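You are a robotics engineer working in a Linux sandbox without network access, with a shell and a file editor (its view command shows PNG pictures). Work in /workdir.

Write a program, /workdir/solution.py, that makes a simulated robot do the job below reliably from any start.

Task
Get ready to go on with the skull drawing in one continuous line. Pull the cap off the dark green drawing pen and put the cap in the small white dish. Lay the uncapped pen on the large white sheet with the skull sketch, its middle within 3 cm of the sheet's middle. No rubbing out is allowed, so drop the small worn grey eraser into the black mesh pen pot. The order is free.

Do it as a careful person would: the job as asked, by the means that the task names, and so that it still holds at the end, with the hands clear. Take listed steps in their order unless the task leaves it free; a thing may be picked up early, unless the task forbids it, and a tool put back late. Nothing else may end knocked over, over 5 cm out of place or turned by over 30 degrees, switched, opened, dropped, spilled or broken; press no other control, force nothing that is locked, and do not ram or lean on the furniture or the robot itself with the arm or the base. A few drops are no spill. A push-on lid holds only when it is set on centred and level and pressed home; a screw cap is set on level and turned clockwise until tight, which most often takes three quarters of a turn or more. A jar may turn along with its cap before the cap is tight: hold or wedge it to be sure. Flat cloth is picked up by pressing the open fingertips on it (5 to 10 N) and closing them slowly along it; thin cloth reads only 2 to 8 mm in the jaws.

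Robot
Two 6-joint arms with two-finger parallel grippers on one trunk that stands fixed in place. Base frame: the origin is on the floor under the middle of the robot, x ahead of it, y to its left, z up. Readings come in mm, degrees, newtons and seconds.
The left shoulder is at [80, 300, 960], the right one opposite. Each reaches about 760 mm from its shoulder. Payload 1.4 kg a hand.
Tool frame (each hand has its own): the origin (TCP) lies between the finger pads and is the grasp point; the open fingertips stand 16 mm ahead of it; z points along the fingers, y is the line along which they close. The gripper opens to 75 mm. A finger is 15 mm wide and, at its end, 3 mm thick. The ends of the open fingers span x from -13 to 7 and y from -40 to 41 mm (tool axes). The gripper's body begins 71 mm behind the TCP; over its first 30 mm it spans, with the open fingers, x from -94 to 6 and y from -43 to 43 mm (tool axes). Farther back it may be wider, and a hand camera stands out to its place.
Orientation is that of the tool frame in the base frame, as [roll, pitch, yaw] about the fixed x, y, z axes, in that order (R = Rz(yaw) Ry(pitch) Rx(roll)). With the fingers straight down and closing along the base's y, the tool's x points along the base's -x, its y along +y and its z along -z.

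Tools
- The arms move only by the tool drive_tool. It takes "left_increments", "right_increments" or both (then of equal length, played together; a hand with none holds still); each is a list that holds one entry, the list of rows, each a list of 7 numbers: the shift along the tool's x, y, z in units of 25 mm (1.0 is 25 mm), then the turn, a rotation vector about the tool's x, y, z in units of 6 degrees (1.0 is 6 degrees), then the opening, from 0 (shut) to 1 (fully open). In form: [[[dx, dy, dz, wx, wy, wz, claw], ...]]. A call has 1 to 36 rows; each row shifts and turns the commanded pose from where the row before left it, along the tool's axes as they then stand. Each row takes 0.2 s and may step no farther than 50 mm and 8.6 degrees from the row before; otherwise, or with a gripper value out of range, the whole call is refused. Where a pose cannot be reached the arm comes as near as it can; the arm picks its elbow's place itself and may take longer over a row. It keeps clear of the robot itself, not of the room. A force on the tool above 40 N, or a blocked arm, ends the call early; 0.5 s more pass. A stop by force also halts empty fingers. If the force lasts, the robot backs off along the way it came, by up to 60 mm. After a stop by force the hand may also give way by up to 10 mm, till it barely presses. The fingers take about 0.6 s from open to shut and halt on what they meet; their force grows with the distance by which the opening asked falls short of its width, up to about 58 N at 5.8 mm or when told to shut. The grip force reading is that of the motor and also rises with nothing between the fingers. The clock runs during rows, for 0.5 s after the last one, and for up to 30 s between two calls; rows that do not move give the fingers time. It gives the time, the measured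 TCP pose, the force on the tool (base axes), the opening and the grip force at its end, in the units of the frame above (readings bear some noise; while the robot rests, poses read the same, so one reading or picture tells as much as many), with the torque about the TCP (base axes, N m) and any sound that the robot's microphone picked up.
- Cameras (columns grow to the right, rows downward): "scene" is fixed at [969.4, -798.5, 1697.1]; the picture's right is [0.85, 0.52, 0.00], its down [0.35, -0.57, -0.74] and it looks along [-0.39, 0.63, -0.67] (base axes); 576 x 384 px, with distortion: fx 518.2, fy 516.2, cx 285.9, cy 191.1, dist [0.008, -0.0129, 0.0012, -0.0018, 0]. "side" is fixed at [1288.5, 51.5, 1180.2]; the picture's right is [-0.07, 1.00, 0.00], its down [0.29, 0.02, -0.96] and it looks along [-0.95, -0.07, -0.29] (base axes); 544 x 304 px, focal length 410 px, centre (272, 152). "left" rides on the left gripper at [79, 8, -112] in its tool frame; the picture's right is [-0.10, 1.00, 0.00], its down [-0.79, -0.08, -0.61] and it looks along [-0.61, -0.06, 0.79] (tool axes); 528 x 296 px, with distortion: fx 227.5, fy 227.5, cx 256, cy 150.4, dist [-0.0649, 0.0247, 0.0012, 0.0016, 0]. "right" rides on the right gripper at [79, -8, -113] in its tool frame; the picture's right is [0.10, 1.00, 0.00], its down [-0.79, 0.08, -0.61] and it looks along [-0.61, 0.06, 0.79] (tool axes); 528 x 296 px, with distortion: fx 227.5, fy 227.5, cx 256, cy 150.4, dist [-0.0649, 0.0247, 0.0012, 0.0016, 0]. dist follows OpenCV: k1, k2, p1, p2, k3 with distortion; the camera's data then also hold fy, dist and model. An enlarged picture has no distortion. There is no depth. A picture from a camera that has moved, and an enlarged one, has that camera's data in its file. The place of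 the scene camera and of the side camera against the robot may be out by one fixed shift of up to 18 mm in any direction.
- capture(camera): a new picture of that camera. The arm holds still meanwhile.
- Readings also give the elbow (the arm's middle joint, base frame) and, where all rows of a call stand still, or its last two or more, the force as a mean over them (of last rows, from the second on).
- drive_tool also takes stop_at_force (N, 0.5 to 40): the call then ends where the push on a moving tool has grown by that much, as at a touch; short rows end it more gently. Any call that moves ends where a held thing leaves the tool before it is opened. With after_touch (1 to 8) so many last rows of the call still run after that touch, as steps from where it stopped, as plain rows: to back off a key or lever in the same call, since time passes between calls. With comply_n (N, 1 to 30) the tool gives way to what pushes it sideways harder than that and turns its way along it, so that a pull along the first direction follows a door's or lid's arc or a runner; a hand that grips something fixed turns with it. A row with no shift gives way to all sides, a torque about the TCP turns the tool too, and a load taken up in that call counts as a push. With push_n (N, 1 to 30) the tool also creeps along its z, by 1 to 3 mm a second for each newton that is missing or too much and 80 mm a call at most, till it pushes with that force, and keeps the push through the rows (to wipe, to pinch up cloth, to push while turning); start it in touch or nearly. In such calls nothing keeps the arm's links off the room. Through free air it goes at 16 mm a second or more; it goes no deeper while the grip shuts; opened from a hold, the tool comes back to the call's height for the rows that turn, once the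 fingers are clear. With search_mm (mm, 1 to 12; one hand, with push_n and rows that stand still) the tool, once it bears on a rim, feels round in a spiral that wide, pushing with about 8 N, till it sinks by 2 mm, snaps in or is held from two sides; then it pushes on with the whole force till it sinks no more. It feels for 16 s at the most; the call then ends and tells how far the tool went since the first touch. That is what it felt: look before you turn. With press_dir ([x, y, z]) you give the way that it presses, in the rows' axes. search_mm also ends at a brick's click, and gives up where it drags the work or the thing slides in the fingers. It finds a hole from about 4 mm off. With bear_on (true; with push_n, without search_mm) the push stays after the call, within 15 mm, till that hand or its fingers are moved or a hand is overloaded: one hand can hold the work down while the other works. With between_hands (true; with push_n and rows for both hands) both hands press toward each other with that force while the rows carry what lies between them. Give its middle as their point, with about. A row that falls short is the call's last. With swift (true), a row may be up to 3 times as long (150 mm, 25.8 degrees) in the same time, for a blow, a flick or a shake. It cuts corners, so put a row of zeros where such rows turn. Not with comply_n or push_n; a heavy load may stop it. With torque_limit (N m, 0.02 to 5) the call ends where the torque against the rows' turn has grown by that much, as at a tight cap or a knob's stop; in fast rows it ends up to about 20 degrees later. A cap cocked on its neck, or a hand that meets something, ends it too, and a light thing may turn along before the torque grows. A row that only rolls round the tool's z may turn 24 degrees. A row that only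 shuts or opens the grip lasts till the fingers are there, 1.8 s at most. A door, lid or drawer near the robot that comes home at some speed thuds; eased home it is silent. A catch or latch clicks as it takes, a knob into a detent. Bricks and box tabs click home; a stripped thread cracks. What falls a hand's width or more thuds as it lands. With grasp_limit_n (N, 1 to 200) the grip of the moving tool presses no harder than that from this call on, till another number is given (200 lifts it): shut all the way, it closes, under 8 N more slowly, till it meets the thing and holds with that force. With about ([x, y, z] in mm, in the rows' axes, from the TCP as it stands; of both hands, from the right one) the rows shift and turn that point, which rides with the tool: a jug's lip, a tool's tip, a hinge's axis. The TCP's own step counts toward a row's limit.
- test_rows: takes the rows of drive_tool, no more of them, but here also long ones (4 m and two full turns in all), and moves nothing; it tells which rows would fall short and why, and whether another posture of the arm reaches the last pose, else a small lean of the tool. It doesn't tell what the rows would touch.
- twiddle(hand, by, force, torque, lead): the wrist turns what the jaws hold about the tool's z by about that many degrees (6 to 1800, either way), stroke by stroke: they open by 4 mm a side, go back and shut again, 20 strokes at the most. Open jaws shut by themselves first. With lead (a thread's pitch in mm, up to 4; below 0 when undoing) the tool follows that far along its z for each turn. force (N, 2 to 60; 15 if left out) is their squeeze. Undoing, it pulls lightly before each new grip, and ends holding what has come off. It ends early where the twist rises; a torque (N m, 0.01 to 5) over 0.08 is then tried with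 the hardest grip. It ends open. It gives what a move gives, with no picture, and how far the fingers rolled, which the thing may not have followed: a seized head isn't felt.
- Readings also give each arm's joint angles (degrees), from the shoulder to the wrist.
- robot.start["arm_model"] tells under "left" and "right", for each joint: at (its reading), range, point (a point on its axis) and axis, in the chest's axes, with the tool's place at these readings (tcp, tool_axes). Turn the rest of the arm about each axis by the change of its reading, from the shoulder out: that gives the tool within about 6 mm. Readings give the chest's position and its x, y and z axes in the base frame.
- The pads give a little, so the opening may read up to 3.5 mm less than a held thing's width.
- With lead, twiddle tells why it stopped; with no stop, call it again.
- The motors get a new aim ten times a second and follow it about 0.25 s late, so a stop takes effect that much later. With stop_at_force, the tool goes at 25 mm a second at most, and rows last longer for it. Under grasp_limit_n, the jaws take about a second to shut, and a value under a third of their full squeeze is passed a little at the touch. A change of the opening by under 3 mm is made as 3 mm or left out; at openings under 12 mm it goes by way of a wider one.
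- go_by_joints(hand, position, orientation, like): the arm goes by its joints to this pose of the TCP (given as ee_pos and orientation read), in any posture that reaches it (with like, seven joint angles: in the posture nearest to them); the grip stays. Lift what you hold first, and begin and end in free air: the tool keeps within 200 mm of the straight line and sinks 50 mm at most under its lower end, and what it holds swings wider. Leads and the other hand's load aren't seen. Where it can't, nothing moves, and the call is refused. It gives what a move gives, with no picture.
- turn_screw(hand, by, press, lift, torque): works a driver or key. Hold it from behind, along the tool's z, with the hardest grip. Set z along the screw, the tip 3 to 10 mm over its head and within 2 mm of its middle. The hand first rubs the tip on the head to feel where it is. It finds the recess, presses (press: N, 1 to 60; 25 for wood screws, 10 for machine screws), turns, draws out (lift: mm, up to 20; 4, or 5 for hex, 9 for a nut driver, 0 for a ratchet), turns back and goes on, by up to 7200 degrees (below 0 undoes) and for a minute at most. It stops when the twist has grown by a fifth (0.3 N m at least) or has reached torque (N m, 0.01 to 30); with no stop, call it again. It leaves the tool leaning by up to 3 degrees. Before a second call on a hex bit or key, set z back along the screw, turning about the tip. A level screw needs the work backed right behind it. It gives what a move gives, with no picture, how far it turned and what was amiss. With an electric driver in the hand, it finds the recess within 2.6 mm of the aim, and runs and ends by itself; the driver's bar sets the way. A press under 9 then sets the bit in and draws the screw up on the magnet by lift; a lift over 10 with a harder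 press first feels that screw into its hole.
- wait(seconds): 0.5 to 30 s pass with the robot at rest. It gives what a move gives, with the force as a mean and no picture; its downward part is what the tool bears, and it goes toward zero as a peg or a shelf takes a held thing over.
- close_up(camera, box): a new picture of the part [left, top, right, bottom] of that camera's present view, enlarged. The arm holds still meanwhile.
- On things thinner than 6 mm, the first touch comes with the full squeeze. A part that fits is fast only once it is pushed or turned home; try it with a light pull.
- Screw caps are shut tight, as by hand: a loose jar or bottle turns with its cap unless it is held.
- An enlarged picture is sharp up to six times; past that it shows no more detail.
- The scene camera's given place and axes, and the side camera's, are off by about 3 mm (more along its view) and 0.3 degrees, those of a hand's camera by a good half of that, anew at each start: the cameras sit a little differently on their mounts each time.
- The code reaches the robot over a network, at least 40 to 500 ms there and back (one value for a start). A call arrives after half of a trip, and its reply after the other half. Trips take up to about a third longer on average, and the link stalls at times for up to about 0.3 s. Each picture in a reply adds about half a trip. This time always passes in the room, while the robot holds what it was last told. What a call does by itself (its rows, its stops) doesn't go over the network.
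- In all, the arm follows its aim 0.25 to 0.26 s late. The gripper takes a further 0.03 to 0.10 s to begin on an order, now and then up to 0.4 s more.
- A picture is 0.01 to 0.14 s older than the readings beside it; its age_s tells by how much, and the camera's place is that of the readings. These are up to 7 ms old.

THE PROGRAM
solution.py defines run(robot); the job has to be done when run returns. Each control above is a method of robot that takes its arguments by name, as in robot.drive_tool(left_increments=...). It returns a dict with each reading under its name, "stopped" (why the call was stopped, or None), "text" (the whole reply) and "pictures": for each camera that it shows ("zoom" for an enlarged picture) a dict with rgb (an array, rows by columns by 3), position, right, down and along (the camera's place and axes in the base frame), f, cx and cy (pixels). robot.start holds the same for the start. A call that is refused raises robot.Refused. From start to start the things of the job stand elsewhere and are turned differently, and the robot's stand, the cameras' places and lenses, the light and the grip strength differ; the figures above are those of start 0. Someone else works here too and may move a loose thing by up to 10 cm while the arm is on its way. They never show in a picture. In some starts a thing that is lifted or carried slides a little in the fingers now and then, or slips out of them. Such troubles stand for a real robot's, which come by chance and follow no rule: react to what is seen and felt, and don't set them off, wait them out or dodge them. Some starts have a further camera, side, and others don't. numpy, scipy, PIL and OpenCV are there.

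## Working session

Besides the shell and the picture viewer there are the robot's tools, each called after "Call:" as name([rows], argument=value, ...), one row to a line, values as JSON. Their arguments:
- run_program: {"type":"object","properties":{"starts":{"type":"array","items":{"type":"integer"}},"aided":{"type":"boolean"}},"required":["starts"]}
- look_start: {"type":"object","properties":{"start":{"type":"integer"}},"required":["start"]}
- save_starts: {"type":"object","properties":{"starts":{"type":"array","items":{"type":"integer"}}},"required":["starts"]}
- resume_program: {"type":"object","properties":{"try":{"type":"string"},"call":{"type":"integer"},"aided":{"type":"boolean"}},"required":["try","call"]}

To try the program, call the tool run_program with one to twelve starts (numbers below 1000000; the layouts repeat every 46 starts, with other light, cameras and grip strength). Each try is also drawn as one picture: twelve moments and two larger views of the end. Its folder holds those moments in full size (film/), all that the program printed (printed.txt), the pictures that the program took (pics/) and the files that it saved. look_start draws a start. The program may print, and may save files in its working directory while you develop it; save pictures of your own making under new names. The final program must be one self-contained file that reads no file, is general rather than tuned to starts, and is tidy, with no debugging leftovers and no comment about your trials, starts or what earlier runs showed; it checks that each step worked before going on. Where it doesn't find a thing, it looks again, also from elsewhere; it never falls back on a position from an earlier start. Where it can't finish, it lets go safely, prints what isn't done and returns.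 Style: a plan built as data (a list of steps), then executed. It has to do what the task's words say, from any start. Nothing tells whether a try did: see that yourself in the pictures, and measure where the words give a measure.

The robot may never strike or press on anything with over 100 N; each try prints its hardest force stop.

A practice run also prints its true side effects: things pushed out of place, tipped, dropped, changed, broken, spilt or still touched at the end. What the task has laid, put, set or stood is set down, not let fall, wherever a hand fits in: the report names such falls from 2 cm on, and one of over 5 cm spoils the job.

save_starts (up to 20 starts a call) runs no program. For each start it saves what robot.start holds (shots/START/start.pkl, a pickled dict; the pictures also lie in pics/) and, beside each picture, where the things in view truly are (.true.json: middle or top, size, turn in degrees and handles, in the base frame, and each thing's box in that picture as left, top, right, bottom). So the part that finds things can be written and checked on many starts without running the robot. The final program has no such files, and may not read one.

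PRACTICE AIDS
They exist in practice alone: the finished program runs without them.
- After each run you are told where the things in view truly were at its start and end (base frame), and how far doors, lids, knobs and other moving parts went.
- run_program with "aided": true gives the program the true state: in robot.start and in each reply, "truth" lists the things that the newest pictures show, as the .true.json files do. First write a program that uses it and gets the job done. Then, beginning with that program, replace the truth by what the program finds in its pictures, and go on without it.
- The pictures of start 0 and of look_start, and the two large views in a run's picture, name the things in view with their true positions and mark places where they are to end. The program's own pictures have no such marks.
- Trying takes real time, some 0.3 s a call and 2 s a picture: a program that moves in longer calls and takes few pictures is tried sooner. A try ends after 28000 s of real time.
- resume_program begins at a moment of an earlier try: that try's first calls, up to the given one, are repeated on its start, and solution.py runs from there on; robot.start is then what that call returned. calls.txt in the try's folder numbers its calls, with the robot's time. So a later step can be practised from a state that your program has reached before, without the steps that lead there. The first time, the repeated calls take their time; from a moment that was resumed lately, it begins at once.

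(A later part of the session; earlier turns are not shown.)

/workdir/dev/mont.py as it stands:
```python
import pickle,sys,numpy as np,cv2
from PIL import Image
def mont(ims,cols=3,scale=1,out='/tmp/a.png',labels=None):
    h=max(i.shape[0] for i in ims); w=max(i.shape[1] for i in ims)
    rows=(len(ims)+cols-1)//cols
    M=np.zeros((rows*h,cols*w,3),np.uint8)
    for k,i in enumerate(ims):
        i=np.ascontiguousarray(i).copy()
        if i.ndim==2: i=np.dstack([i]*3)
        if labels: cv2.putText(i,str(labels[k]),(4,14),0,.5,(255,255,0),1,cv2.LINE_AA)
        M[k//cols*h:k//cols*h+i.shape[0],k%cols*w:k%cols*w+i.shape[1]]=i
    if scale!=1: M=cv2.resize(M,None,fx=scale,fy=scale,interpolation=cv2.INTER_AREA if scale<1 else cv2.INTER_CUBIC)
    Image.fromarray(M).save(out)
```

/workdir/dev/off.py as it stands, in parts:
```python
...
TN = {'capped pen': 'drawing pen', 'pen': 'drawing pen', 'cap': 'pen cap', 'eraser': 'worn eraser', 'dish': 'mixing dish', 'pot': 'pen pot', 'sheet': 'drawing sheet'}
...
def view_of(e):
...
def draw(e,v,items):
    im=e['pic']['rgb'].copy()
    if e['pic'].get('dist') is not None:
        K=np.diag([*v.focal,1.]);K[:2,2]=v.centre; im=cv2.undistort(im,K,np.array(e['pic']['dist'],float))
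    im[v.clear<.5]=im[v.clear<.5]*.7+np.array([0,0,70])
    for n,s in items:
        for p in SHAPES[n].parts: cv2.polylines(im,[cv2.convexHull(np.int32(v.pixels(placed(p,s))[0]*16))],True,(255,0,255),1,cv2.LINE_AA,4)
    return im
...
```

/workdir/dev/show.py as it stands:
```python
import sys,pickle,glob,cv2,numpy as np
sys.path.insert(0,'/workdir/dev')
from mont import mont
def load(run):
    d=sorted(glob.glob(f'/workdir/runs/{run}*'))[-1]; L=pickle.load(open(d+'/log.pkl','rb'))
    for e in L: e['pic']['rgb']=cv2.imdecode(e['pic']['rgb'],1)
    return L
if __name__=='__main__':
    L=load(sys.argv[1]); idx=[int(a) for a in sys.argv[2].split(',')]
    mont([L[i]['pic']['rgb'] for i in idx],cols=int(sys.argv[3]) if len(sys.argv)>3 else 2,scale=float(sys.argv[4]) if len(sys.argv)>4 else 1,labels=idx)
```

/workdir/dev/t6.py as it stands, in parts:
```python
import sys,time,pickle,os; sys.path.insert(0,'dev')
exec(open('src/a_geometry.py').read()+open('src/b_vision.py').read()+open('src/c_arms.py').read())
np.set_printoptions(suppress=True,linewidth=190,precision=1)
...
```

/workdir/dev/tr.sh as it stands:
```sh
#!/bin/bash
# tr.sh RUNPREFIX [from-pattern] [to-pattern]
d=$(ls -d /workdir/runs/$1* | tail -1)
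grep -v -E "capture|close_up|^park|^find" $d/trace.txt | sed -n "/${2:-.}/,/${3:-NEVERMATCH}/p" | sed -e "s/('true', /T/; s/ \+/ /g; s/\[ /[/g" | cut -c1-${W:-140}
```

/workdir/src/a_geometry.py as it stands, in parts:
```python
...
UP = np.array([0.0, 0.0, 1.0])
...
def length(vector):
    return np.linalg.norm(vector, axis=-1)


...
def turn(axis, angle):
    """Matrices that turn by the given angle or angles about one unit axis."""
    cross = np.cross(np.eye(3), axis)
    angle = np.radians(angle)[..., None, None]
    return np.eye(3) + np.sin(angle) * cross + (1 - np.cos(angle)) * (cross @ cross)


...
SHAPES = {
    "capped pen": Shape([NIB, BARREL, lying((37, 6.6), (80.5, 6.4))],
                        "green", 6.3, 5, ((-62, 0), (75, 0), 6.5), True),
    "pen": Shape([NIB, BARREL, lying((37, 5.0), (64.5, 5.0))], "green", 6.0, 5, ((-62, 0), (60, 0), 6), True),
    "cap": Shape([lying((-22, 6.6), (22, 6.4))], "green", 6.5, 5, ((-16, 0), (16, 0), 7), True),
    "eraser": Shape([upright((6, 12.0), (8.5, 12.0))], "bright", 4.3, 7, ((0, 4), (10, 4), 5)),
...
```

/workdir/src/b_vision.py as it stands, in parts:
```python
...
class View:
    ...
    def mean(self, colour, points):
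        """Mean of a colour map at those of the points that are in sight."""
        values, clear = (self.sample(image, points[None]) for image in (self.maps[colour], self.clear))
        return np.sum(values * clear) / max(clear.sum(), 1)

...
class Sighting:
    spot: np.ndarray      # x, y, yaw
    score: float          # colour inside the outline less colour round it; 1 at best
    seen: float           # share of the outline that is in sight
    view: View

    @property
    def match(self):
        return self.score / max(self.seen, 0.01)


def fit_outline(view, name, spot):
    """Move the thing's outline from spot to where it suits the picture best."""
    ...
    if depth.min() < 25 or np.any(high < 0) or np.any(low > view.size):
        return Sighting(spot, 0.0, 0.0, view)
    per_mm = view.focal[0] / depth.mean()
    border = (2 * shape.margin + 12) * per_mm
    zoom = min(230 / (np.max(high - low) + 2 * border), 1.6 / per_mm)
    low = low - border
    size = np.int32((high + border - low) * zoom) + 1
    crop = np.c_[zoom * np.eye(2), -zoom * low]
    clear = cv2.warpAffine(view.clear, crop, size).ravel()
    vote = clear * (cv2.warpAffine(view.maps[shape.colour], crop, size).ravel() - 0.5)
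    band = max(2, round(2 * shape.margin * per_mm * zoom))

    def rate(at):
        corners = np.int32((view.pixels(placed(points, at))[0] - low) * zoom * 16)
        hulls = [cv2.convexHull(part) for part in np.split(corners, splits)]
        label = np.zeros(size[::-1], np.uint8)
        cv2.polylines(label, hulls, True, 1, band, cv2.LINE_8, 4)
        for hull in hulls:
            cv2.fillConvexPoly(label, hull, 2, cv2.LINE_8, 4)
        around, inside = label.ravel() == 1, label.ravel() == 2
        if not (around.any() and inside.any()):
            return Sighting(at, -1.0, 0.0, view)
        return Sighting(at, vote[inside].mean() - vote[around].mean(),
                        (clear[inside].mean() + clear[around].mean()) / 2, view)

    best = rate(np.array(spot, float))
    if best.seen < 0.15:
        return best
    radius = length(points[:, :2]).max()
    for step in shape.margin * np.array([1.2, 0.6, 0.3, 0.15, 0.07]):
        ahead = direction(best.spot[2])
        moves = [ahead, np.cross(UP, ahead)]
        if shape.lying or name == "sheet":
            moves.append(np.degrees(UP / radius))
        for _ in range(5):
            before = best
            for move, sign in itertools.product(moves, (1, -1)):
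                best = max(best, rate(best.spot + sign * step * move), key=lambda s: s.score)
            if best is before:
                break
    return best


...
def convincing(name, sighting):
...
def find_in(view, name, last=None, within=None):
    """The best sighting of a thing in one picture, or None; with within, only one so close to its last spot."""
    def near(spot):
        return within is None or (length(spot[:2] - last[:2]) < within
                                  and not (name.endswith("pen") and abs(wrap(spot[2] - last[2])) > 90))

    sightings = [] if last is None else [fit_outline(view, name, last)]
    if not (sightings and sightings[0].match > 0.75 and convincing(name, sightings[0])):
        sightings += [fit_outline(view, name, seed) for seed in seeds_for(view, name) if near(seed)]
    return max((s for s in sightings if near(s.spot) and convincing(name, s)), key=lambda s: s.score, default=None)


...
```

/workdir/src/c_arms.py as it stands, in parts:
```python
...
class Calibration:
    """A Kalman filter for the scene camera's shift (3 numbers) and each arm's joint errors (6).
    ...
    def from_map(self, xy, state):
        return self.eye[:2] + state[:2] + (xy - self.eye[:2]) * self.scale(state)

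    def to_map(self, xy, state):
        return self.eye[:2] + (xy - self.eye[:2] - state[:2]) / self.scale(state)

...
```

```bash
cd /workdir && W=175 dev/tr.sh 011_start8 "STEP lay" | grep -v -E "cal |see (pot|dish)" | head -70
```

```text
== STEP lay the pen on the middle of the sheet
deliver left sheet
 87 95.2 l n9 [612.9 191.8 813.6] lean 37.5 roll 0.3 lag [-0.2 2.3 -5.8] F [3.6, 0.2, 1.7] w 10.8 50.6 
 see sheet pic 34 [616.7 171.3 -44.3] 0.88/0.56 T[639.0, 209.0, 750.0])
 89 96.7 l n3 [606.8 190.1 784.5] lean 37.2 roll 0.1 lag [-3. -1.9 -8.5] F [-5.9, 1.3, 2.8] w 10.8 51.0 
 90 97.5 l n1 [603.2 185.1 780.1] lean 37.1 roll -0.1 lag [-1.6 -1.2 -6.9] F [5.8, 1.4, 0.1] w 10.8 51.7 
 91 98.5 l n2 [605.7 184.5 771. ] lean 37.3 roll -0.0 lag [-2.9 0.2 -12.1] F [-1.4, 0.6, 2.3] w 10.8 51.1 
 92 99.3 l n1 [608.2 183.9 769.8] lean 37.9 roll 0.4 lag [-5.6 0.8 -15.7] F [-4.6, 1.4, 3.7] w 10.8 51.2 
 93 100.4 l n2 [607.6 184.1 771. ] lean 37.7 roll 0.2 lag [-4.6 0.5 -3.5] F [2.0, 0.6, -0.9] w 10.8 51.9 
 94 101.8 l n4 [603.6 184.9 769.3] lean 36.7 roll -0.3 lag [-0.6 -0.4 -1.9] F [-0.7, 0.2, -0.1] w 23.2 0.0 
 95 103.4 l n5 [601.2 186.4 817.6] lean 36.1 roll -0.9 lag [2.6 -1.5 9.8] F [1.5, -0.4, -2.1] w 23.2 0.1 
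 96 107.1 l n15 [303. 479.6 949.7] lean 0.3 roll -0.2 lag [-2.9 0.4 0.3] F [3.9, 2.5, 0.9] w 23.2 0.1 
 see sheet pic 35 [655.8 206.7 -45.4] 0.98/0.65 T[640.0, 208.0, 750.0])
 see pen pic 35 [618.5 167.9 311.6] 0.81/1.00 T[604.0, 165.0, 756.0])
 see pen pic 36 [619.5 166.7 311.6] 0.89/1.00 T[604.0, 165.0, 756.0])
== check lay the pen on the middle of the sheet False
let_go
== check put the cap in the dish False
== STEP put the cap in the dish
set_aside right left
 99 109.6 r n6 [429.6 8.8 806.2] lean 42.1 roll -0.2 lag [-0.5 0.3 0.1] F [3.1, 1.6, 0.2] w 14.0 51.2 
 101 111.5 r n3 [430.2 9.4 785.7] lean 42.2 roll 0.1 lag [-1.6 -0.1 -5.3] F [-0.3, -0.3, 2.1] w 14.0 51.3 
 102 112.5 r n2 [430. 9.9 767. ] lean 42.6 roll -0.0 lag [-2.9 -1.1 -7.9] F [-1.0, -1.0, 3.2] w 14.0 50.9 
 103 113.3 r n1 [430.6 10.4 767. ] lean 42.9 roll -0.1 lag [-3.6 -1.7 -12.8] F [-3.6, -4.0, 7.7] w 14.0 51.2 
 104 114.1 r n1 [430.8 10.3 767.4] lean 42.9 roll -0.1 lag [-3.5 -1.5 -2.4] F [0.6, -1.0, 0.1] w 14.0 51.0 
 105 115.6 r n4 [431.1 9.3 766.6] lean 42.7 roll -0.3 lag [-3.8 -0.4 -1.7] F [-0.9, -0.9, -0.5] w 25.5 0.1 
 106 117.2 r n5 [428.4 6.1 807.1] lean 41.8 roll -0.4 lag [2.8 3.3 7.7] F [-1.1, -0.4, -1.4] w 25.5 0.1 
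 107 121.6 r n19 [299.2 -477.3 944.9] lean 0.8 roll 0.4 lag [0.8 -2.7 4.9] F [2.2, -0.2, -1.1] w 25.5 0.1 
fetch cap
 see cap pic 38 [422.4 0.3 224.1] 0.64/1.00 
 see cap pic 39 [424.3 2.1 226.9] 0.84/1.00 
take right cap
 110 123.2 r n1 [298.5 -477.7 947.1] lean 0.7 roll 0.3 lag [1.5 -2.3 2.8] F [0.0, 1.9, -1.1] w 37.5 0.1 
 111 127.5 r n18 [414.8 -8.6 889.4] lean 8.2 roll 0.3 lag [1.4 2. -2.6] F [-6.9, -6.8, -1.6] w 37.5 0.1 
 see cap pic 40 [426.9 3.8 225. ] 0.83/1.00 T[411.0, 2.0, 756.0])
 see sheet pic 41 [628.7 179.2 -45.4] 0.85/0.71 T[640.0, 208.0, 750.0])
 114 130.8 r n8 [427.8 5.9 810.8] lean 8.4 roll -0.1 lag [-1. -1.4 -6.9] F [4.1, 3.8, 0.8] w 37.5 0.2 
 see cap pic 42 [427. 3.9 225. ] 0.83/1.00 T[411.0, 2.0, 756.0])
 116 132.8 r n3 [425.9 3.1 783.1] lean 8.2 roll -0.1 lag [-1.4 -2. -8.1] F [-1.7, -1.2, 1.2] w 37.5 0.0 
 see cap pic 43 [427.8 5.2 225. ] 0.80/1.00 T[411.0, 2.0, 756.0])
 118 134.3 r n1 [422.4 0.4 768.7] lean 12.5 roll -0.2 lag [2. 0.8 4.1] F [6.9, 5.0, -1.3] w 37.5 0.2 
 119 135.2 r n1 [424.3 2.6 768.6] lean 13.8 roll -0.1 lag [3.6 1.5 4.2] F [6.1, 5.3, -0.2] w 37.5 0.0 
 120 136.0 r n1 [425.6 2.5 768.2] lean 13.9 roll -0.1 lag [3.9 2.3 1.1] F [-2.1, -2.1, -0.7] w 37.5 0.0 
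 121 136.8 r n1 [428.1 5.6 768.2] lean 14.9 roll -0.1 lag [1.4 -0.8 -3.7] F [-2.0, -2.0, 1.7] w 37.5 0.1 
 122 138.5 r n1 [429.1 6.5 768.2] lean 15.3 roll -0.0 lag [0.4 -1.7 -3.6] F [1.4, 2.3, 0.4] w 14.5 26.1 {'grasp_limit_n': 30} 
 123 139.9 r n4 [425.5 4.8 800.3] lean 14.2 roll 0.0 lag [3.6 1.7 8.4] F [5.6, 3.2, -2.9] w 14.5 25.5 
deliver right dish
 124 143.0 r n12 [397.3 109.8 829.3] lean 22.8 roll 0.1 lag [-2. -2.3 -7.8] F [1.4, 1.2, 1.5] w 14.5 30.6 
 see sheet pic 45 [640.5 189.7 -44.6] 0.91/0.67 T[640.0, 208.0, 750.0])
 127 146.0 r n7 [368. 158.4 830.3] lean 22.8 roll -0.1 lag [-3.1 -2. -8.8] F [3.4, 4.7, 1.6] w 14.5 30.3 
 see sheet pic 47 [635.7 184.1 -44.6] 0.88/0.68 T[640.0, 208.0, 750.0])
 130 148.3 r n3 [358.2 148.3 794.6] lean 21.0 roll -0.2 lag [-1.9 1.7 -0.1] F [-1.6, -2.3, 1.1] w 14.5 30.7 
 132 149.8 r n1 [361. 155.3 793.8] lean 22.9 roll 0.1 lag [-3.1 -2.3 -8.4] F [0.2, 0.8, 1.0] w 14.5 31.0 
 133 150.6 r n1 [359.5 151.5 784.6] lean 22.1 roll 0.1 lag [-2.9 -2.6 -7.7] F [-0.1, 0.5, 2.7] w 14.5 30.4 
 134 151.6 r n2 [360.9 153.8 777. ] lean 22.8 roll 0.0 lag [-4.2 -5.3 -15.2] F [-0.9, -2.5, 5.3] w 14.5 30.5 
 135 152.5 r n1 [360.4 154.2 776.9] lean 22.9 roll 0.0 lag [-3.8 -5.8 -20.1] F [-0.7, -1.6, 4.9] w 14.5 30.5 
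 136 153.5 r n2 [358.7 152.5 777.4] lean 22.2 roll 0.1 lag [-1.7 -3.5 -2.8] F [-5.7, -8.6, 0.5] w 14.5 30.4 
 137 154.9 r n4 [358.2 151.2 777.9] lean 21.8 roll 0.1 lag [-1.2 -2.2 -3.3] F [-0.4, -0.2, 1.1] w 26.5 0.0 
 138 156.5 r n5 [357.6 149.4 821.6] lean 20.8 roll 0.1 lag [0.6 1.8 9.5] F [6.0, 8.3, -1.0] w 26.5 0.1 
 139 162.4 r n26 [300.1 -478.7 948.4] lean 0.1 roll -0.0 lag [-0.1 -1.2 1.6] F [2.6, -1.6, -0.5] w 26.5 0.1 
== check put the cap in the dish True
== check take the hands clear True
== check find the things on the desk True
== check drop the eraser into the pot True
== check pull the cap off the pen True
 see sheet pic 53 [635.7 183.9 -44.6] 0.88/0.68 T[640.0, 208.0, 750.0])
 see pen pic 53 [618.6 164.6 311.6] 0.82/1.00 T[604.0, 165.0, 756.0])
 see pen pic 54 [619.1 164.1 311.6] 0.89/1.00 T[604.0, 165.0, 756.0])
== check lay the pen on the middle of the sheet False
== STEP lay the pen on the middle of the sheet
```

```bash
cd /workdir && W=175 dev/tr.sh 011_start4 "take left" "let_go" | grep -v -E "cal |see (pot|dish|sheet)" | head -24; for s in 1 3 4 5 6 7 8 9; do echo start $s; W=200 dev/tr.sh 011_start$s "pull_apart" "check" | grep -E " l n" | awk '{printf "%s ", $0; print ""}' | sed -E 's/.*F (\[[^]]*\]) w ([0-9.]+) ([0-9.]+).*/\2/' | tr '\n' ' '; echo; done
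```

```text
take left capped pen
 83 111.2 l n1 [305.7 482.7 943.3] lean 1.2 roll 1.2 lag [-1.4 -2.3 4.4] F [0.1, -0.1, 0.0] w 37.8 0.0 
 84 116.4 l n22 [414.1 113.7 856.2] lean 36.5 roll -0.0 lag [-1. -4.9 0.5] F [-4.5, 1.7, 1.0] w 37.8 0.0 
 see capped pen pic 37 [398.4 48.9 255.3] 0.82/0.72 T[398.0, 54.0, 759.0])
 87 120.0 l n6 [407.3 71.1 806.4] lean 37.1 roll 0.7 lag [-4.3 -3.3 0.7] F [0.6, 0.7, 0.8] w 37.8 0.0 
 see capped pen pic 39 [398.5 50.2 255.6] 0.82/0.75 T[398.0, 54.0, 759.0])
 89 122.3 l n3 [403.1 72.7 779.8] lean 37.0 roll -0.0 lag [-2.7 -2. 2.6] F [-5.4, 1.7, 2.4] w 37.8 0.0 
 see capped pen pic 40 [398.2 49.1 255.3] 0.87/0.70 T[398.0, 54.0, 759.0])
 91 124.4 l n2 [403.7 73.3 766.4] lean 37.0 roll -0.6 lag [-1.9 -2.4 0.9] F [-1.3, -0.6, 2.0] w 37.8 0.1 
 92 125.5 l n1 [403.7 73.1 765. ] lean 37.0 roll -0.6 lag [-1.9 -2.2 -2.7] F [-3.2, 1.9, 4.8] w 37.8 0.1 
 93 126.8 l n1 [406.5 71.9 764.9] lean 37.2 roll -0.0 lag [-4.7 -1. -2.6] F [1.7, 0.6, 4.3] w 10.5 52.8 {'grasp_limit_n': 50} 
pull_apart right left
 94 128.7 l n5 [405.1 71. 797.4] lean 38.0 roll -0.6 lag [1.2 0.9 7.3] F [1.0, -0.6, -1.5] w 10.5 53.0 
 94 128.7 r n5 [384.3 -10.2 799.9] lean 42.0 roll -0.1 lag [2. 2.9 6.5] F [2.8, 2.5, -1.4] w 12.1 53.2 
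 95 130.1 l n3 [405.3 71.2 803.5] lean 38.4 roll -0.2 lag [3.5 11.4 4.9] F [0.1, -4.6, -1.1] w 10.5 52.9 
 95 130.1 r n3 [384.5 -12.9 806.5] lean 43.1 roll -1.1 lag [-0.7 -5.3 2.8] F [3.5, 6.2, -3.9] w 12.1 53.4 
 96 131.6 l n3 [407. 71.6 809.4] lean 38.9 roll 0.5 lag [4.4 21.6 0.5] F [4.5, -9.5, 1.4] w 10.5 53.5 
 96 131.6 r n3 [386. -14.8 812.4] lean 44.6 roll -1.5 lag [-5.3 -13.9 -3. ] F [3.3, 9.3, -2.9] w 12.1 53.0 
 97 133.1 l n3 [407.3 72.7 814.1] lean 39.4 roll -0.1 lag [6.5 31.1 -2.6] F [-2.7, -10.1, 0.7] w 10.5 52.6 
 97 133.1 r n3 [386.7 -15.7 817.7] lean 45.0 roll -1.4 lag [-9.6 -23.4 -7.9] F [3.4, 12.9, -6.4] w 12.1 53.1 
 98 134.5 l n3 [408.8 72.9 821.3] lean 40.0 roll -0.1 lag [7.7 41.7 -7.7] F [-2.7, -13.1, 0.9] w 10.5 52.9 
 98 134.5 r n3 [388. -17.3 824.7] lean 45.1 roll -1.6 lag [-15.3 -32.2 -14.6] F [5.4, 14.1, -5.1] w 12.1 53.0 
 99 136.0 l n3 [410.3 73. 827. ] lean 39.9 roll 0.2 lag [8.9 52.5 -11.4] F [-3.2, -12.6, 0.2] w 10.5 53.1 
 99 136.0 r n3 [388.6 -19.2 830. ] lean 44.4 roll -1.5 lag [-20.8 -40.8 -19.3] F [2.9, 14.4, -5.2] w 12.1 52.4 
start 1
9.9 9.9 9.9 9.9 9.9 9.9 9.9 9.9 
start 3
10.4 10.4 10.6 10.6 10.6 10.6 10.6 10.6 10.6 10.6 10.4 
start 4
10.5 10.5 10.5 10.5 10.5 10.5 10.5 10.5 
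start 5
10.5 10.5 10.5 10.5 10.5 10.5 10.5 
start 6
10.8 10.8 10.8 10.5 10.5 10.0 10.0 10.0 10.0 10.2 10.2 
start 7
10.1 10.1 10.1 9.9 9.9 9.9 10.4 10.4 10.1 10.1 10.1 
start 8
10.8 10.8 10.8 10.8 10.8 10.8 10.8 
start 9
10.3 10.3 10.6 10.6 10.6 10.6 10.6 10.6 10.6 10.6 10.6 
```

```bash
cd /workdir && cat > /tmp/t.py <<'E'
exec(open('/workdir/dev/off.py').read())
L=load('011_start8'); ims=[]
for i,sp in ((34,[616.7,171.3,-44.3]),(53,[635.7,183.9,-44.6])):
    e=L[i]; v=view_of(e)
    ims+=[draw(e,v,[('sheet',np.array(sp))]),np.uint8(np.dstack([v.maps['pale'],v.maps['bright'],v.clear])*255)]
mont(ims,cols=2,scale=1.4)
E
python3 /tmp/t.py; grep "see sheet" runs/011_start8/trace.txt | head -12
```

```text
   see sheet pic 4 [632.2 213.1 -45.4] 0.98/0.83 ('true', [639.0, 209.0, 750.0])
   see sheet pic 12 [621.8 182.1 -45.7] 0.86/0.71 ('true', [639.0, 209.0, 750.0])
   see sheet pic 16 [626.4 181.9 -45. ] 0.85/0.71 ('true', [639.0, 209.0, 750.0])
   see sheet pic 18 [626.3 181.9 -44.7] 0.85/0.71 ('true', [639.0, 209.0, 750.0])
   see sheet pic 24 [627.2 179.9 -45. ] 0.85/0.71 ('true', [639.0, 209.0, 750.0])
   see sheet pic 29 [621.8 175.2 -45. ] 0.84/0.71 ('true', [639.0, 209.0, 750.0])
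   see sheet pic 31 [625.1 178.7 -44.3] 0.85/0.69 ('true', [639.0, 209.0, 750.0])
   see sheet pic 34 [616.7 171.3 -44.3] 0.88/0.56 ('true', [639.0, 209.0, 750.0])
   see sheet pic 35 [655.8 206.7 -45.4] 0.98/0.65 ('true', [640.0, 208.0, 750.0])
   see sheet pic 41 [628.7 179.2 -45.4] 0.85/0.71 ('true', [640.0, 208.0, 750.0])
   see sheet pic 45 [640.5 189.7 -44.6] 0.91/0.67 ('true', [640.0, 208.0, 750.0])
   see sheet pic 47 [635.7 184.1 -44.6] 0.88/0.68 ('true', [640.0, 208.0, 750.0])
```

View /tmp/a.png

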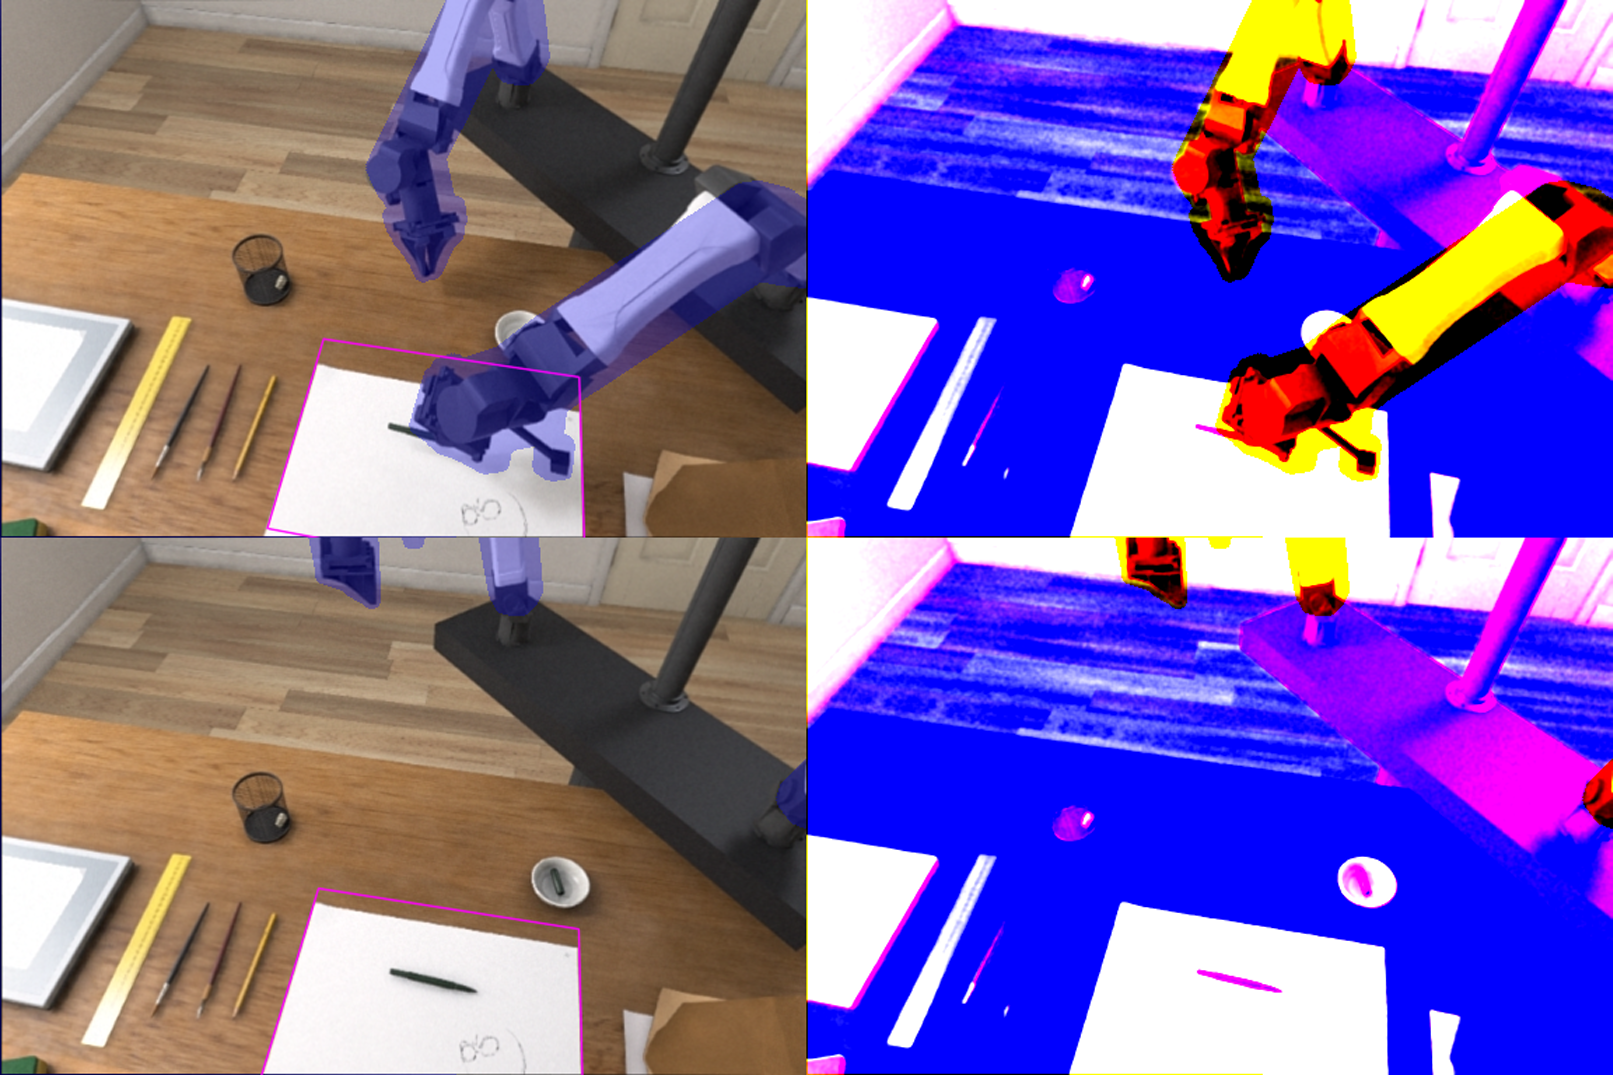

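```bash
cd /workdir && W=175 dev/tr.sh 011_start4 "STEP pull" "take left" | grep -v -E "cal |see (pot|dish|sheet)" | cut -c1-135| sed -n 9,40p; echo; for s in 1 3 4 5 6 7 8 9; do echo -n "start $s sheet: "; W=200 dev/tr.sh 011_start$s "deliver left sheet" "check" | grep -E " l n" | head -7 | sed -E 's/.*n[0-9]+ \[[^ ]+ [^ ]+ ([0-9.]+) ?\] lean ([0-9.]+).*lag \[ ?[^ ]+ [^ ]+ ([-0-9.]+).*/\1(\3)/' | tr '\n' ' '; echo;  echo -n "   dish: "; W=200 dev/tr.sh 011_start$s "deliver .* dish" "check" | grep -E " [lr] n" | sed -n 2,8p | sed -E 's/.*n[0-9]+ \[[^ ]+ [^ ]+ ([0-9.]+) ?\] lean ([0-9.]+).*lag \[ ?[^ ]+ [^ ]+ ([-0-9.]+).*/\1@\2(\3)/' | tr '\n' ' '; echo; done
```

```text
 see capped pen pic 24 [421.5 19.3 -138.2] 0.77/1.00 T[411.0, 12.0, 756.0])
 47 63.4 r n3 [367.6 -28.5 781.7] lean 42.3 roll -0.1 lag [3.9 2. -1. ] F [-2.7, -2.2, 2.7] w 38.2 0.1 
 see capped pen pic 25 None T[411.0, 12.0, 756.0])
 see capped pen pic 26 [416.8 15.5 -137.9] 0.74/0.86 T[411.0, 12.0, 756.0])
 50 66.0 r n1 [367.6 -29.6 781.4] lean 42.7 roll 0.1 lag [-0.6 -1.4 -2.1] F [0.2, 1.6, 0.7] w 38.2 0.0 
 51 67.1 r n1 [363.6 -33.4 777.9] lean 41.9 roll 0.2 lag [-1.2 -1. 0.2] F [0.8, 2.6, -0.5] w 38.2 0.0 
 52 68.3 r n2 [363.7 -32.2 768.7] lean 42.3 roll 0.3 lag [-1.8 -1.7 -4.3] F [0.3, 0.5, 2.3] w 38.2 0.1 
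 53 69.4 r n1 [364. -32.7 766.4] lean 42.4 roll 0.3 lag [-2.1 -1.2 -7. ] F [-4.4, -1.7, 7.3] w 38.2 0.1 
 54 70.5 r n1 [363. -31.3 765.8] lean 42.6 roll 0.0 lag [-1.2 -2.7 -11.4] F [-1.9, -1.5, 9.0] w 38.2 0.1 
 55 71.8 r n1 [367.5 -30. 766. ] lean 43.8 roll 0.0 lag [-5.7 -4.1 -11.5] F [-3.0, -1.9, 7.6] w 14.0 52.9 {'grasp_limit_n': 50} 
 56 73.5 r n4 [365.2 -31.4 802.5] lean 43.0 roll -0.0 lag [2.3 1.5 6.6] F [-1.3, -1.7, -3.3] w 0.0 38.5 stopped in row 4 (right hand): 
!! call 56 pull the cap off the pen it slipped out of the fingers
let_go
 57 75.8 r n4 [365.3 -31.5 802.3] lean 43.0 roll -0.0 lag [-0.1 0.1 0.2] F [-0.3, -0.6, -0.3] w 12.9 0.0 
 58 80.0 r n17 [297.9 -479.4 946.5] lean 0.7 roll -0.2 lag [2. -0.6 3.5] F [2.5, -0.6, -2.1] w 12.9 0.0 
== check take the hands clear True
== check find the things on the desk True
== check drop the eraser into the pot True
== check pull the cap off the pen False
== STEP pull the cap off the pen
 see capped pen pic 29 [428.9 -12. -134.8] 0.78/1.00 T[428.0, -11.0, 756.0])
 see capped pen pic 30 [426.7 -14.2 -135.4] 0.87/1.00 T[428.0, -11.0, 756.0])
take right capped pen
 63 83.6 r n1 [298.5 -479.8 947. ] lean 0.6 roll -0.2 lag [1.4 -0.2 3. ] F [-1.9, 1.1, -2.3] w 37.8 0.1 
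 64 87.2 r n14 [335.9 -105.2 885.5] lean 41.6 roll 0.2 lag [0.4 1.8 0.7] F [4.2, 3.2, 0.1] w 37.8 0.1 
 see capped pen pic 31 [435.2 -5.7 -134.6] 0.79/1.00 T[428.0, -11.0, 756.0])
 67 91.7 r n10 [381.5 -58.6 806.4] lean 41.9 roll 0.1 lag [3.1 3.2 0.5] F [-2.8, -2.3, 1.4] w 37.8 0.0 
 see capped pen pic 33 [438.6 -2.3 -135.2] 0.73/1.00 T[428.0, -11.0, 756.0])
 69 94.2 r n3 [388.6 -52.5 781.7] lean 42.2 roll 0.1 lag [1.7 2.5 -0.1] F [-3.7, -3.1, 3.1] w 37.8 0.1 
 see capped pen pic 34 None T[428.0, -11.0, 756.0])
 see capped pen pic 35 [436.5 -5. -135.8] 0.73/0.86 T[428.0, -11.0, 756.0])
 72 96.8 r n1 [388.9 -51.6 782.1] lean 42.7 roll -0.2 lag [-2.5 -1.4 -2. ] F [2.0, 0.5, 1.9] w 37.8 0.1 

start 1 sheet: 807.2(0.6) 783.7(-1.6) 767.9(-3.9) 767.2(-8.3) 768.(-2.8) 766.2(-0.9) 814.1(13.7) 
   dish: 806.9@8.0(-6.8) 784.7@8.1(-6.8) 771.7@8.0(-9.7) 771.5@8.0(-14.5) 772.1@8.0(-2.7) 771.9@7.9(-2.5) 821.9@6.8(8.7) 
start 3 sheet: 811.9(-4.3) 784.5(-7.2) 778.3(-3.7) 769.3(-7.4) 768.1(-11.2) 768.7(-2.5) 768.7(-2.5) 
   dish: 802.6@41.9(-4.6) 785.6@41.8(-5.9) 778.@43.4(-15.5) 777.2@44.6(-19.7) 776.4@45.7(-23.9) 775.9@46.6(-28.3) 775.1@47.4(-32.4) 
start 4 sheet: 806.(1.6) 787.3(-3.9) 776.6(1.2) 768.7(-1.7) 766.2(-4.2) 765.6(-8.6) 766.1(-2.6) 
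   dish: 802.1@41.9(-7.5) 784.3@42.2(-7.5) 773.8@42.7(-13.1) 773.3@43.1(-17.6) 774.3@42.7(-2.9) 773.9@42.4(-2.5) 823.1@42.0(7.2) 
start 5 sheet: 812.6(-4.9) 784.1(-7.4) 765.4(-7.1) 764.4(-11.1) 765.5(-3.2) 765.3(-3.) 819.8(7.8) 
   dish: 801.8@42.1(-6.9) 785.1@41.8(-7.8) 774.4@42.6(-13.9) 774.2@43.3(-18.7) 775.@43.3(-2.7) 772.5@42.2(-0.3) 819.9@41.5(10.3) 
start 6 sheet: 814.(-6.3) 785.3(-10.) 779.8(-8.1) 767.2(-9.5) 765.6(-13.1) 766.3(-2.7) 766.4(-2.8) 
   dish: 801.8@41.6(-6.8) 785.@42.2(-7.4) 777.1@42.9(-16.3) 776.9@43.5(-21.2) 776.5@44.1(-25.8) 776.@45.5(-30.3) 775.6@46.0(-34.9) 
start 7 sheet: 809.6(-1.8) 786.2(-6.3) 765.3(-6.) 761.8(-7.5) 760.9(-11.4) 762.(-3.3) 762.2(-3.2) 
   dish: 802.9@41.7(-4.7) 787.6@42.3(-8.) 777.8@43.3(-17.6) 776.7@44.1(-21.4) 776.6@44.8(-26.3) 776.@45.8(-30.7) 775.7@46.5(-35.4) 
start 8 sheet: 813.6(-5.8) 784.5(-8.5) 780.1(-6.9) 771.(-12.1) 769.8(-15.7) 771.(-3.5) 769.3(-1.9) 
   dish: 830.3@22.8(-8.8) 794.6@21.0(-0.1) 793.8@22.9(-8.4) 784.6@22.1(-7.7) 777.@22.8(-15.2) 776.9@22.9(-20.1) 777.4@22.2(-2.8) 
start 9 sheet: 809.7(-2.1) 785.9(-6.2) 782.7(-7.1) 773.2(-14.4) 772.2(-18.2) 773.2(-2.6) 772.5(-2.3) 
   dish: 801.5@42.2(-10.4) 782.@41.8(-8.) 774.9@42.6(-14.7) 774.5@43.2(-19.5) 776.@43.2(-3.6) 774.3@42.7(-1.8) 819.3@41.8(11.) 
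```

```bash
cd /workdir && cat > dev/ev.py <<'E'
"""evaluate the finder on logged pictures against close-up estimates"""
exec(open('/workdir/dev/off.py').read())
from multiprocessing import Pool
import collections
def truth_of(e,n):
    T={t['name']:t for t in e['truth'] or []}; t=T.get(TN[n])
    if not t or t['centre'][2]>{'pot':800,'dish':766,'eraser':755}.get(n,757): return None
    if n in('pen','capped pen'):
        c=T.get('pen cap')
        if c is None: return None
        if (abs(length(np.array(c['centre'])-t['centre'])-59)<2)!=(n=='capped pen'): return None
    if n=='cap' and 'drawing pen' in T and length(np.array(T['drawing pen']['centre'])-t['centre'])<62: return None
    yaw={'sheet':-45.,'pen':t['yaw']+90,'capped pen':t['yaw']+90,'cap':t['yaw']+90}.get(n,0.)
    return np.r_[t['centre'][:2],yaw]
def one(run):
    L=load(run); V=[view_of(e) for e in L]; cal=Calibration(np.array(L[0]['pic']['position'])); offs=[]; out=[]
    for e,v in zip(L,V):
        if e['zoom'] and e['pic']['f']>1200:
            for n in ('capped pen','eraser','dish'):
                t=truth_of(e,n)
                if t is None: continue
                s=find_in(v,n,np.r_[cal.from_map(t[:2],e['state']),t[2]],40)
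                if s and s.seen>.98: offs.append(cal.to_map(s.spot[:2],e['state'])-t[:2])
    off=np.median(offs,0); rng=np.random.default_rng(0)
    for i,(e,v) in enumerate(zip(L,V)):
        if e['zoom']: continue
        for n in ('capped pen','pen','cap','eraser','dish','pot','sheet'):
            t=truth_of(e,n)
            if t is None or n not in e['spots'] or (n=='sheet' and e['cam']!='scene'): continue
            ref=np.r_[cal.from_map(t[:2]+off,e['state']),t[2]]
            if e['cam']!='scene' and length(v.position[:2]-ref[:2])>230: continue
            if fit_outline(v,n,ref).seen<.4: continue
            s=find_in(v,n,ref+np.r_[rng.normal(0,4,2),0],35 if e['cam']!='scene' else 140)
            d=None if s is None else (s.spot[:2]-ref[:2])@turn(UP,t[2])[:2,:2]
            out.append((run,i,n,e['cam'][0]!='s',d,s and s.match,s and s.seen))
    return out
if __name__=='__main__':
    runs=sorted({d.split('/')[-1] for p in sys.argv[1:] for d in glob.glob('/workdir/runs/'+p+'*')})
    R=sum(Pool(8).map(one,runs),[]); G=collections.defaultdict(list)
    for r in R: G[r[2],r[3]].append(r)
    for k,g in sorted(G.items()):
        d=np.array([r[4] for r in g if r[4] is not None]).reshape(-1,2)
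        print(k,len(g),'missed',sum(r[4] is None for r in g),'rms',np.sqrt((d**2).mean(0)),'max',np.abs(d).max(0,initial=0),'minmatch %.2f'%min([r[5] for r in g if r[5]],default=0),
              'worst',[(r[0][-4:],r[1]) for r in sorted(g,key=lambda r:-(1e3 if r[4] is None else length(r[4])))[:5]])
E
nproc; time python3 dev/ev.py 011 010_start0 010_start2
```

```text
Shell command timed out.
Tool interaction exceeded 880.0 seconds.
```

```bash

```

```text
(no output)
```

```bash
cd /workdir; nproc; free -m | head -2; ps -eo pid,ppid,etime,pcpu,rss,args | grep -E "dev/ev.py" | grep -v grep; ls -la dev/ev.py
```

```text
2
               total        used        free      shared  buff/cache   available
Mem:            3984         267        3808          13          65        3717
-rw-r--r-- 1 agent agent 2694 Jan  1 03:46 dev/ev.py
```

```bash
cd /workdir && python3 - <<'E'
s=open('dev/ev.py').read()
s=s.replace("from multiprocessing import Pool\n","cv2.setNumThreads(1)\n")
s=s.replace("V=[view_of(e) for e in L]; ","").replace("L=load(run);","L=load(run)[:60];")
s=s.replace("""    for e,v in zip(L,V):
        if e['zoom'] and e['pic']['f']>1200:
""","""    for e in L:
        if e['zoom'] and e['pic']['f']>1200 and len(offs)<4:
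            v=view_of(e)
""")
s=s.replace("""    for i,(e,v) in enumerate(zip(L,V)):
        if e['zoom']: continue
""","""    for i,e in enumerate(L):
        if e['zoom']: continue
        v=view_of(e)
""")
s=s.replace("Pool(8).map(one,runs)","map(one,runs)")
open('dev/ev.py','w').write(s)
E
export OMP_NUM_THREADS=1; time timeout 400 python3 dev/ev.py 011 010_start0 010_start2
```

```text
Traceback (most recent call last):
  File "/workdir/dev/ev.py", line 41, in <module>
    R=sum(map(one,runs),[]); G=collections.defaultdict(list)
  File "/workdir/dev/ev.py", line 30, in one
    t=truth_of(e,n)
  File "/workdir/dev/ev.py", line 13, in truth_of
    yaw={'sheet':-45.,'pen':t['yaw']+90,'capped pen':t['yaw']+90,'cap':t['yaw']+90}.get(n,0.)
                            ~^^^^^^^
KeyError: 'yaw'

real	0m1.301s
user	0m1.025s
sys	0m0.143s
```

```bash
cd /workdir && sed -i "s/    yaw={'sheet'.*/    yaw=t['yaw']+89 if SHAPES[n].lying else -45. if n=='sheet' else 0./" dev/ev.py; export OMP_NUM_THREADS=1; time timeout 400 python3 dev/ev.py 011 010_start0 010_start2
```

```text
('cap', False) 3 missed 0 rms [2.21 4.45] max [3.38 5.72] minmatch 0.64 worst [('art1', 54), ('art1', 51), ('art8', 41)]
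('cap', True) 6 missed 0 rms [2.64 3.3 ] max [4.11 4.64] minmatch 0.80 worst [('art1', 53), ('art1', 55), ('art1', 56), ('art8', 43), ('art8', 42)]
('capped pen', False) 54 missed 2 rms [8.92 3.04] max [42.62  7.25] minmatch 0.57 worst [('art0', 16), ('art8', 31), ('art1', 37), ('art4', 32), ('art4', 35)]
('capped pen', True) 59 missed 11 rms [12.12  2.32] max [28.11  6.6 ] minmatch 0.60 worst [('art0', 27), ('art2', 27), ('art1', 39), ('art4', 25), ('art4', 34)]
('dish', False) 167 missed 3 rms [2.46 5.69] max [ 6.62 12.76] minmatch 0.65 worst [('art1', 44), ('art6', 29), ('art8', 34), ('art2', 32), ('art1', 42)]
('dish', True) 47 missed 5 rms [3.77 5.75] max [ 7.19 21.72] minmatch 0.61 worst [('art6', 28), ('art8', 32), ('art8', 33), ('art8', 37), ('art9', 28)]
('eraser', False) 22 missed 0 rms [2.56 1.97] max [7.33 3.91] minmatch 0.75 worst [('art1', 14), ('art1', 16), ('art1', 12), ('art1', 9), ('art5', 12)]
('eraser', True) 32 missed 0 rms [3.48 2.14] max [10.15  3.73] minmatch 0.60 worst [('art1', 18), ('art1', 17), ('art1', 15), ('art1', 13), ('art1', 11)]
('pen', False) 69 missed 0 rms [3.95 6.34] max [11.68 10.49] minmatch 0.79 worst [('art1', 54), ('art1', 48), ('art1', 51), ('art1', 58), ('art2', 39)]
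('pen', True) 2 missed 0 rms [3.21 2.85] max [4.47 3.28] minmatch 0.68 worst [('art8', 57), ('art8', 59)]
('pot', False) 178 missed 0 rms [3.23 3.38] max [8.27 6.35] minmatch 0.67 worst [('art5', 27), ('art5', 39), ('art5', 41), ('art5', 43), ('art5', 45)]
('pot', True) 27 missed 7 rms [8.03 3.75] max [22.66  7.11] minmatch 0.46 worst [('art0', 17), ('art1', 17), ('art1', 18), ('art8', 13), ('art8', 14)]
('sheet', False) 178 missed 0 rms [ 3.58 12.07] max [13.67 51.47] minmatch 0.85 worst [('art8', 34), ('art8', 58), ('art8', 29), ('art8', 41), ('art8', 24)]
real	0m43.836s
user	0m42.963s
sys	0m0.709s
```

```bash
cd /workdir && python3 - <<'E'
B='src/b_vision.py'
s=open(B).read()
s=s.replace('''    score: float          # colour inside the outline less colour round it; 1 at best
    seen: float           # share of the outline that is in sight
    view: View

    @property
    def match(self):
        return self.score / max(self.seen, 0.01)
''','''    match: float          # colour inside the outline less colour round it; 1 at best
    seen: float           # share of the outline that is in sight
    view: View
''')
s=s.replace('''    vote = clear * (cv2.warpAffine(view.maps[shape.colour], crop, size).ravel() - 0.5)
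''','''    colour = cv2.warpAffine(view.maps[shape.colour], crop, size).ravel()
''')
s=s.replace('''        if not (around.any() and inside.any()):
            return Sighting(at, -1.0, 0.0, view)
        return Sighting(at, vote[inside].mean() - vote[around].mean(),
                        (clear[inside].mean() + clear[around].mean()) / 2, view)

    best = rate(np.array(spot, float))
    if best.seen < 0.15:
        return best
''','''        seen = [np.sum(zone & clear) / max(zone.sum(), 1) for zone in (inside, around)]
        if min(seen) < 0.2:
            return Sighting(at, 0.0, 0.0, view)
        return Sighting(at, colour[inside & clear].mean() - colour[around & clear].mean(), np.mean(seen), view)

    best = rate(np.array(spot, float))
    if not best.seen:
        return best
''')
s=s.replace("clear = cv2.warpAffine(view.clear, crop, size).ravel()","clear = cv2.warpAffine(view.clear, crop, size).ravel() > 0.5")
s=s.replace("move), key=lambda s: s.score)","move), key=lambda s: s.match)")
s=s.replace('''    return max((s for s in sightings if near(s.spot) and convincing(name, s)), key=lambda s: s.score, default=None)''',
'''    sightings = [s for s in sightings if near(s.spot) and convincing(name, s)]
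    return max(sightings, key=lambda s: s.match + 0.2 * s.seen, default=None)''')
open(B,'w').write(s)
E
grep -n "score" src/b_vision.py | head; export OMP_NUM_THREADS=1; time timeout 400 python3 dev/ev.py 011 010_start0 010_start2
```

```text
181:    score = cv2.filter2D((image - 0.5) * seen, -1, np.float32(disc / disc.sum() - band / band.sum()))
184:        _, value, _, at = cv2.minMaxLoc(score)
187:        cv2.circle(score, at, round(1.5 * radius / step), 0, -1)
('cap', False) 3 missed 0 rms [1.49 4.45] max [1.84 5.72] minmatch 0.64 worst [('art1', 54), ('art1', 51), ('art8', 41)]
('cap', True) 6 missed 0 rms [2.48 3.28] max [3.74 4.64] minmatch 0.80 worst [('art1', 53), ('art1', 55), ('art1', 56), ('art8', 43), ('art8', 42)]
('capped pen', False) 52 missed 0 rms [9.9 3.1] max [42.62  7.13] minmatch 0.64 worst [('art1', 37), ('art1', 44), ('art1', 42), ('art4', 35), ('art4', 32)]
('capped pen', True) 58 missed 14 rms [10.7   2.15] max [27.09  6.51] minmatch 0.60 worst [('art0', 27), ('art2', 27), ('art1', 39), ('art1', 43), ('art1', 45)]
('dish', False) 166 missed 2 rms [2.43 5.59] max [ 6.88 11.56] minmatch 0.63 worst [('art1', 44), ('art8', 34), ('art2', 32), ('art1', 42), ('art4', 49)]
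('dish', True) 41 missed 1 rms [3.61 4.7 ] max [ 7.11 13.37] minmatch 0.61 worst [('art8', 37), ('art3', 25), ('art3', 24), ('art4', 37), ('art4', 39)]
('eraser', False) 22 missed 0 rms [2.56 1.97] max [7.33 3.91] minmatch 0.75 worst [('art1', 14), ('art1', 16), ('art1', 12), ('art1', 9), ('art5', 12)]
('eraser', True) 32 missed 0 rms [3.55 2.1 ] max [10.15  3.46] minmatch 0.60 worst [('art1', 18), ('art1', 17), ('art1', 13), ('art1', 15), ('art1', 11)]
('pen', False) 69 missed 0 rms [4.07 6.32] max [11.68 10.49] minmatch 0.79 worst [('art1', 54), ('art3', 33), ('art1', 48), ('art1', 51), ('art1', 58)]
('pen', True) 2 missed 0 rms [15.04  2.43] max [16.8   2.82] minmatch 0.74 worst [('art8', 57), ('art8', 59)]
('pot', False) 178 missed 0 rms [3.23 3.44] max [8.27 6.35] minmatch 0.67 worst [('art5', 27), ('art5', 39), ('art5', 41), ('art5', 43), ('art5', 45)]
('pot', True) 25 missed 6 rms [6.34 3.67] max [18.81  7.11] minmatch 0.52 worst [('art0', 17), ('art1', 17), ('art1', 18), ('art8', 13), ('art8', 14)]
('sheet', False) 178 missed 0 rms [2.62 5.84] max [7.79 9.81] minmatch 0.94 worst [('art3', 33), ('art4', 35), ('art4', 47), ('art4', 32), ('art4', 18)]
real	0m41.531s
user	0m40.993s
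sys	0m0.503s
```

```bash
cd /workdir && cat > /tmp/t.py <<'E'
exec(open('/workdir/dev/ev.py').read().split("def one")[0])
ims=[]
for r,i,n in (('011_start1',37,'capped pen'),('010_start0',27,'capped pen'),('010_start0',26,'capped pen'),('011_start1',43,'capped pen'),('011_start8',57,'pen'),('010_start0',17,'pot')):
    e=load(r)[i]; v=view_of(e); s=fit_outline(v,n,e['spots'][n]); print(r,i,e['spots'][n],s.spot,s.match,s.seen,convincing(n,s),truth_of(e,n))
    ims+=[draw(e,v,[(n,s.spot)])[:296,:528],np.uint8(np.dstack([v.maps[SHAPES[n].colour],np.clip(v.maps['greenness']*5,0,1),v.clear*.4])*255)[:296,:528]]
mont(ims,cols=4,scale=0.9)
E
OMP_NUM_THREADS=1 timeout 200 python3 /tmp/t.py
```

```text
011_start1 37 [ 439.84   -2.15 -132.65] [ 433.24   -9.33 -133.43] 0.76260376 1.0 True [430. -10.  45.]
010_start0 27 [ 409.28   20.01 -138.04] [ 416.23   26.26 -138.04] 0.6441008 1.0 False [411.  12. 222.]
010_start0 26 [ 406.14   16.52 -138.32] [ 410.65   21.01 -138.07] 0.7804681 1.0 True [411.  12. 222.]
011_start1 43 [372.14  60.33 255.57] [371.67  58.49 255.57] 0.8621891 0.6872434017595308 True [370.  60.  74.]
011_start8 57 [619.34 163.82 311.63] [609.37 176.11 311.72] 0.7709677 0.5279281655014514 True [604. 165. -49.]
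010_start0 17 [ 698.02 -190.69    0.  ] [ 694.87 -191.74    0.  ] 0.5372659 0.41114640800991836 False [ 707. -190.    0.]
```

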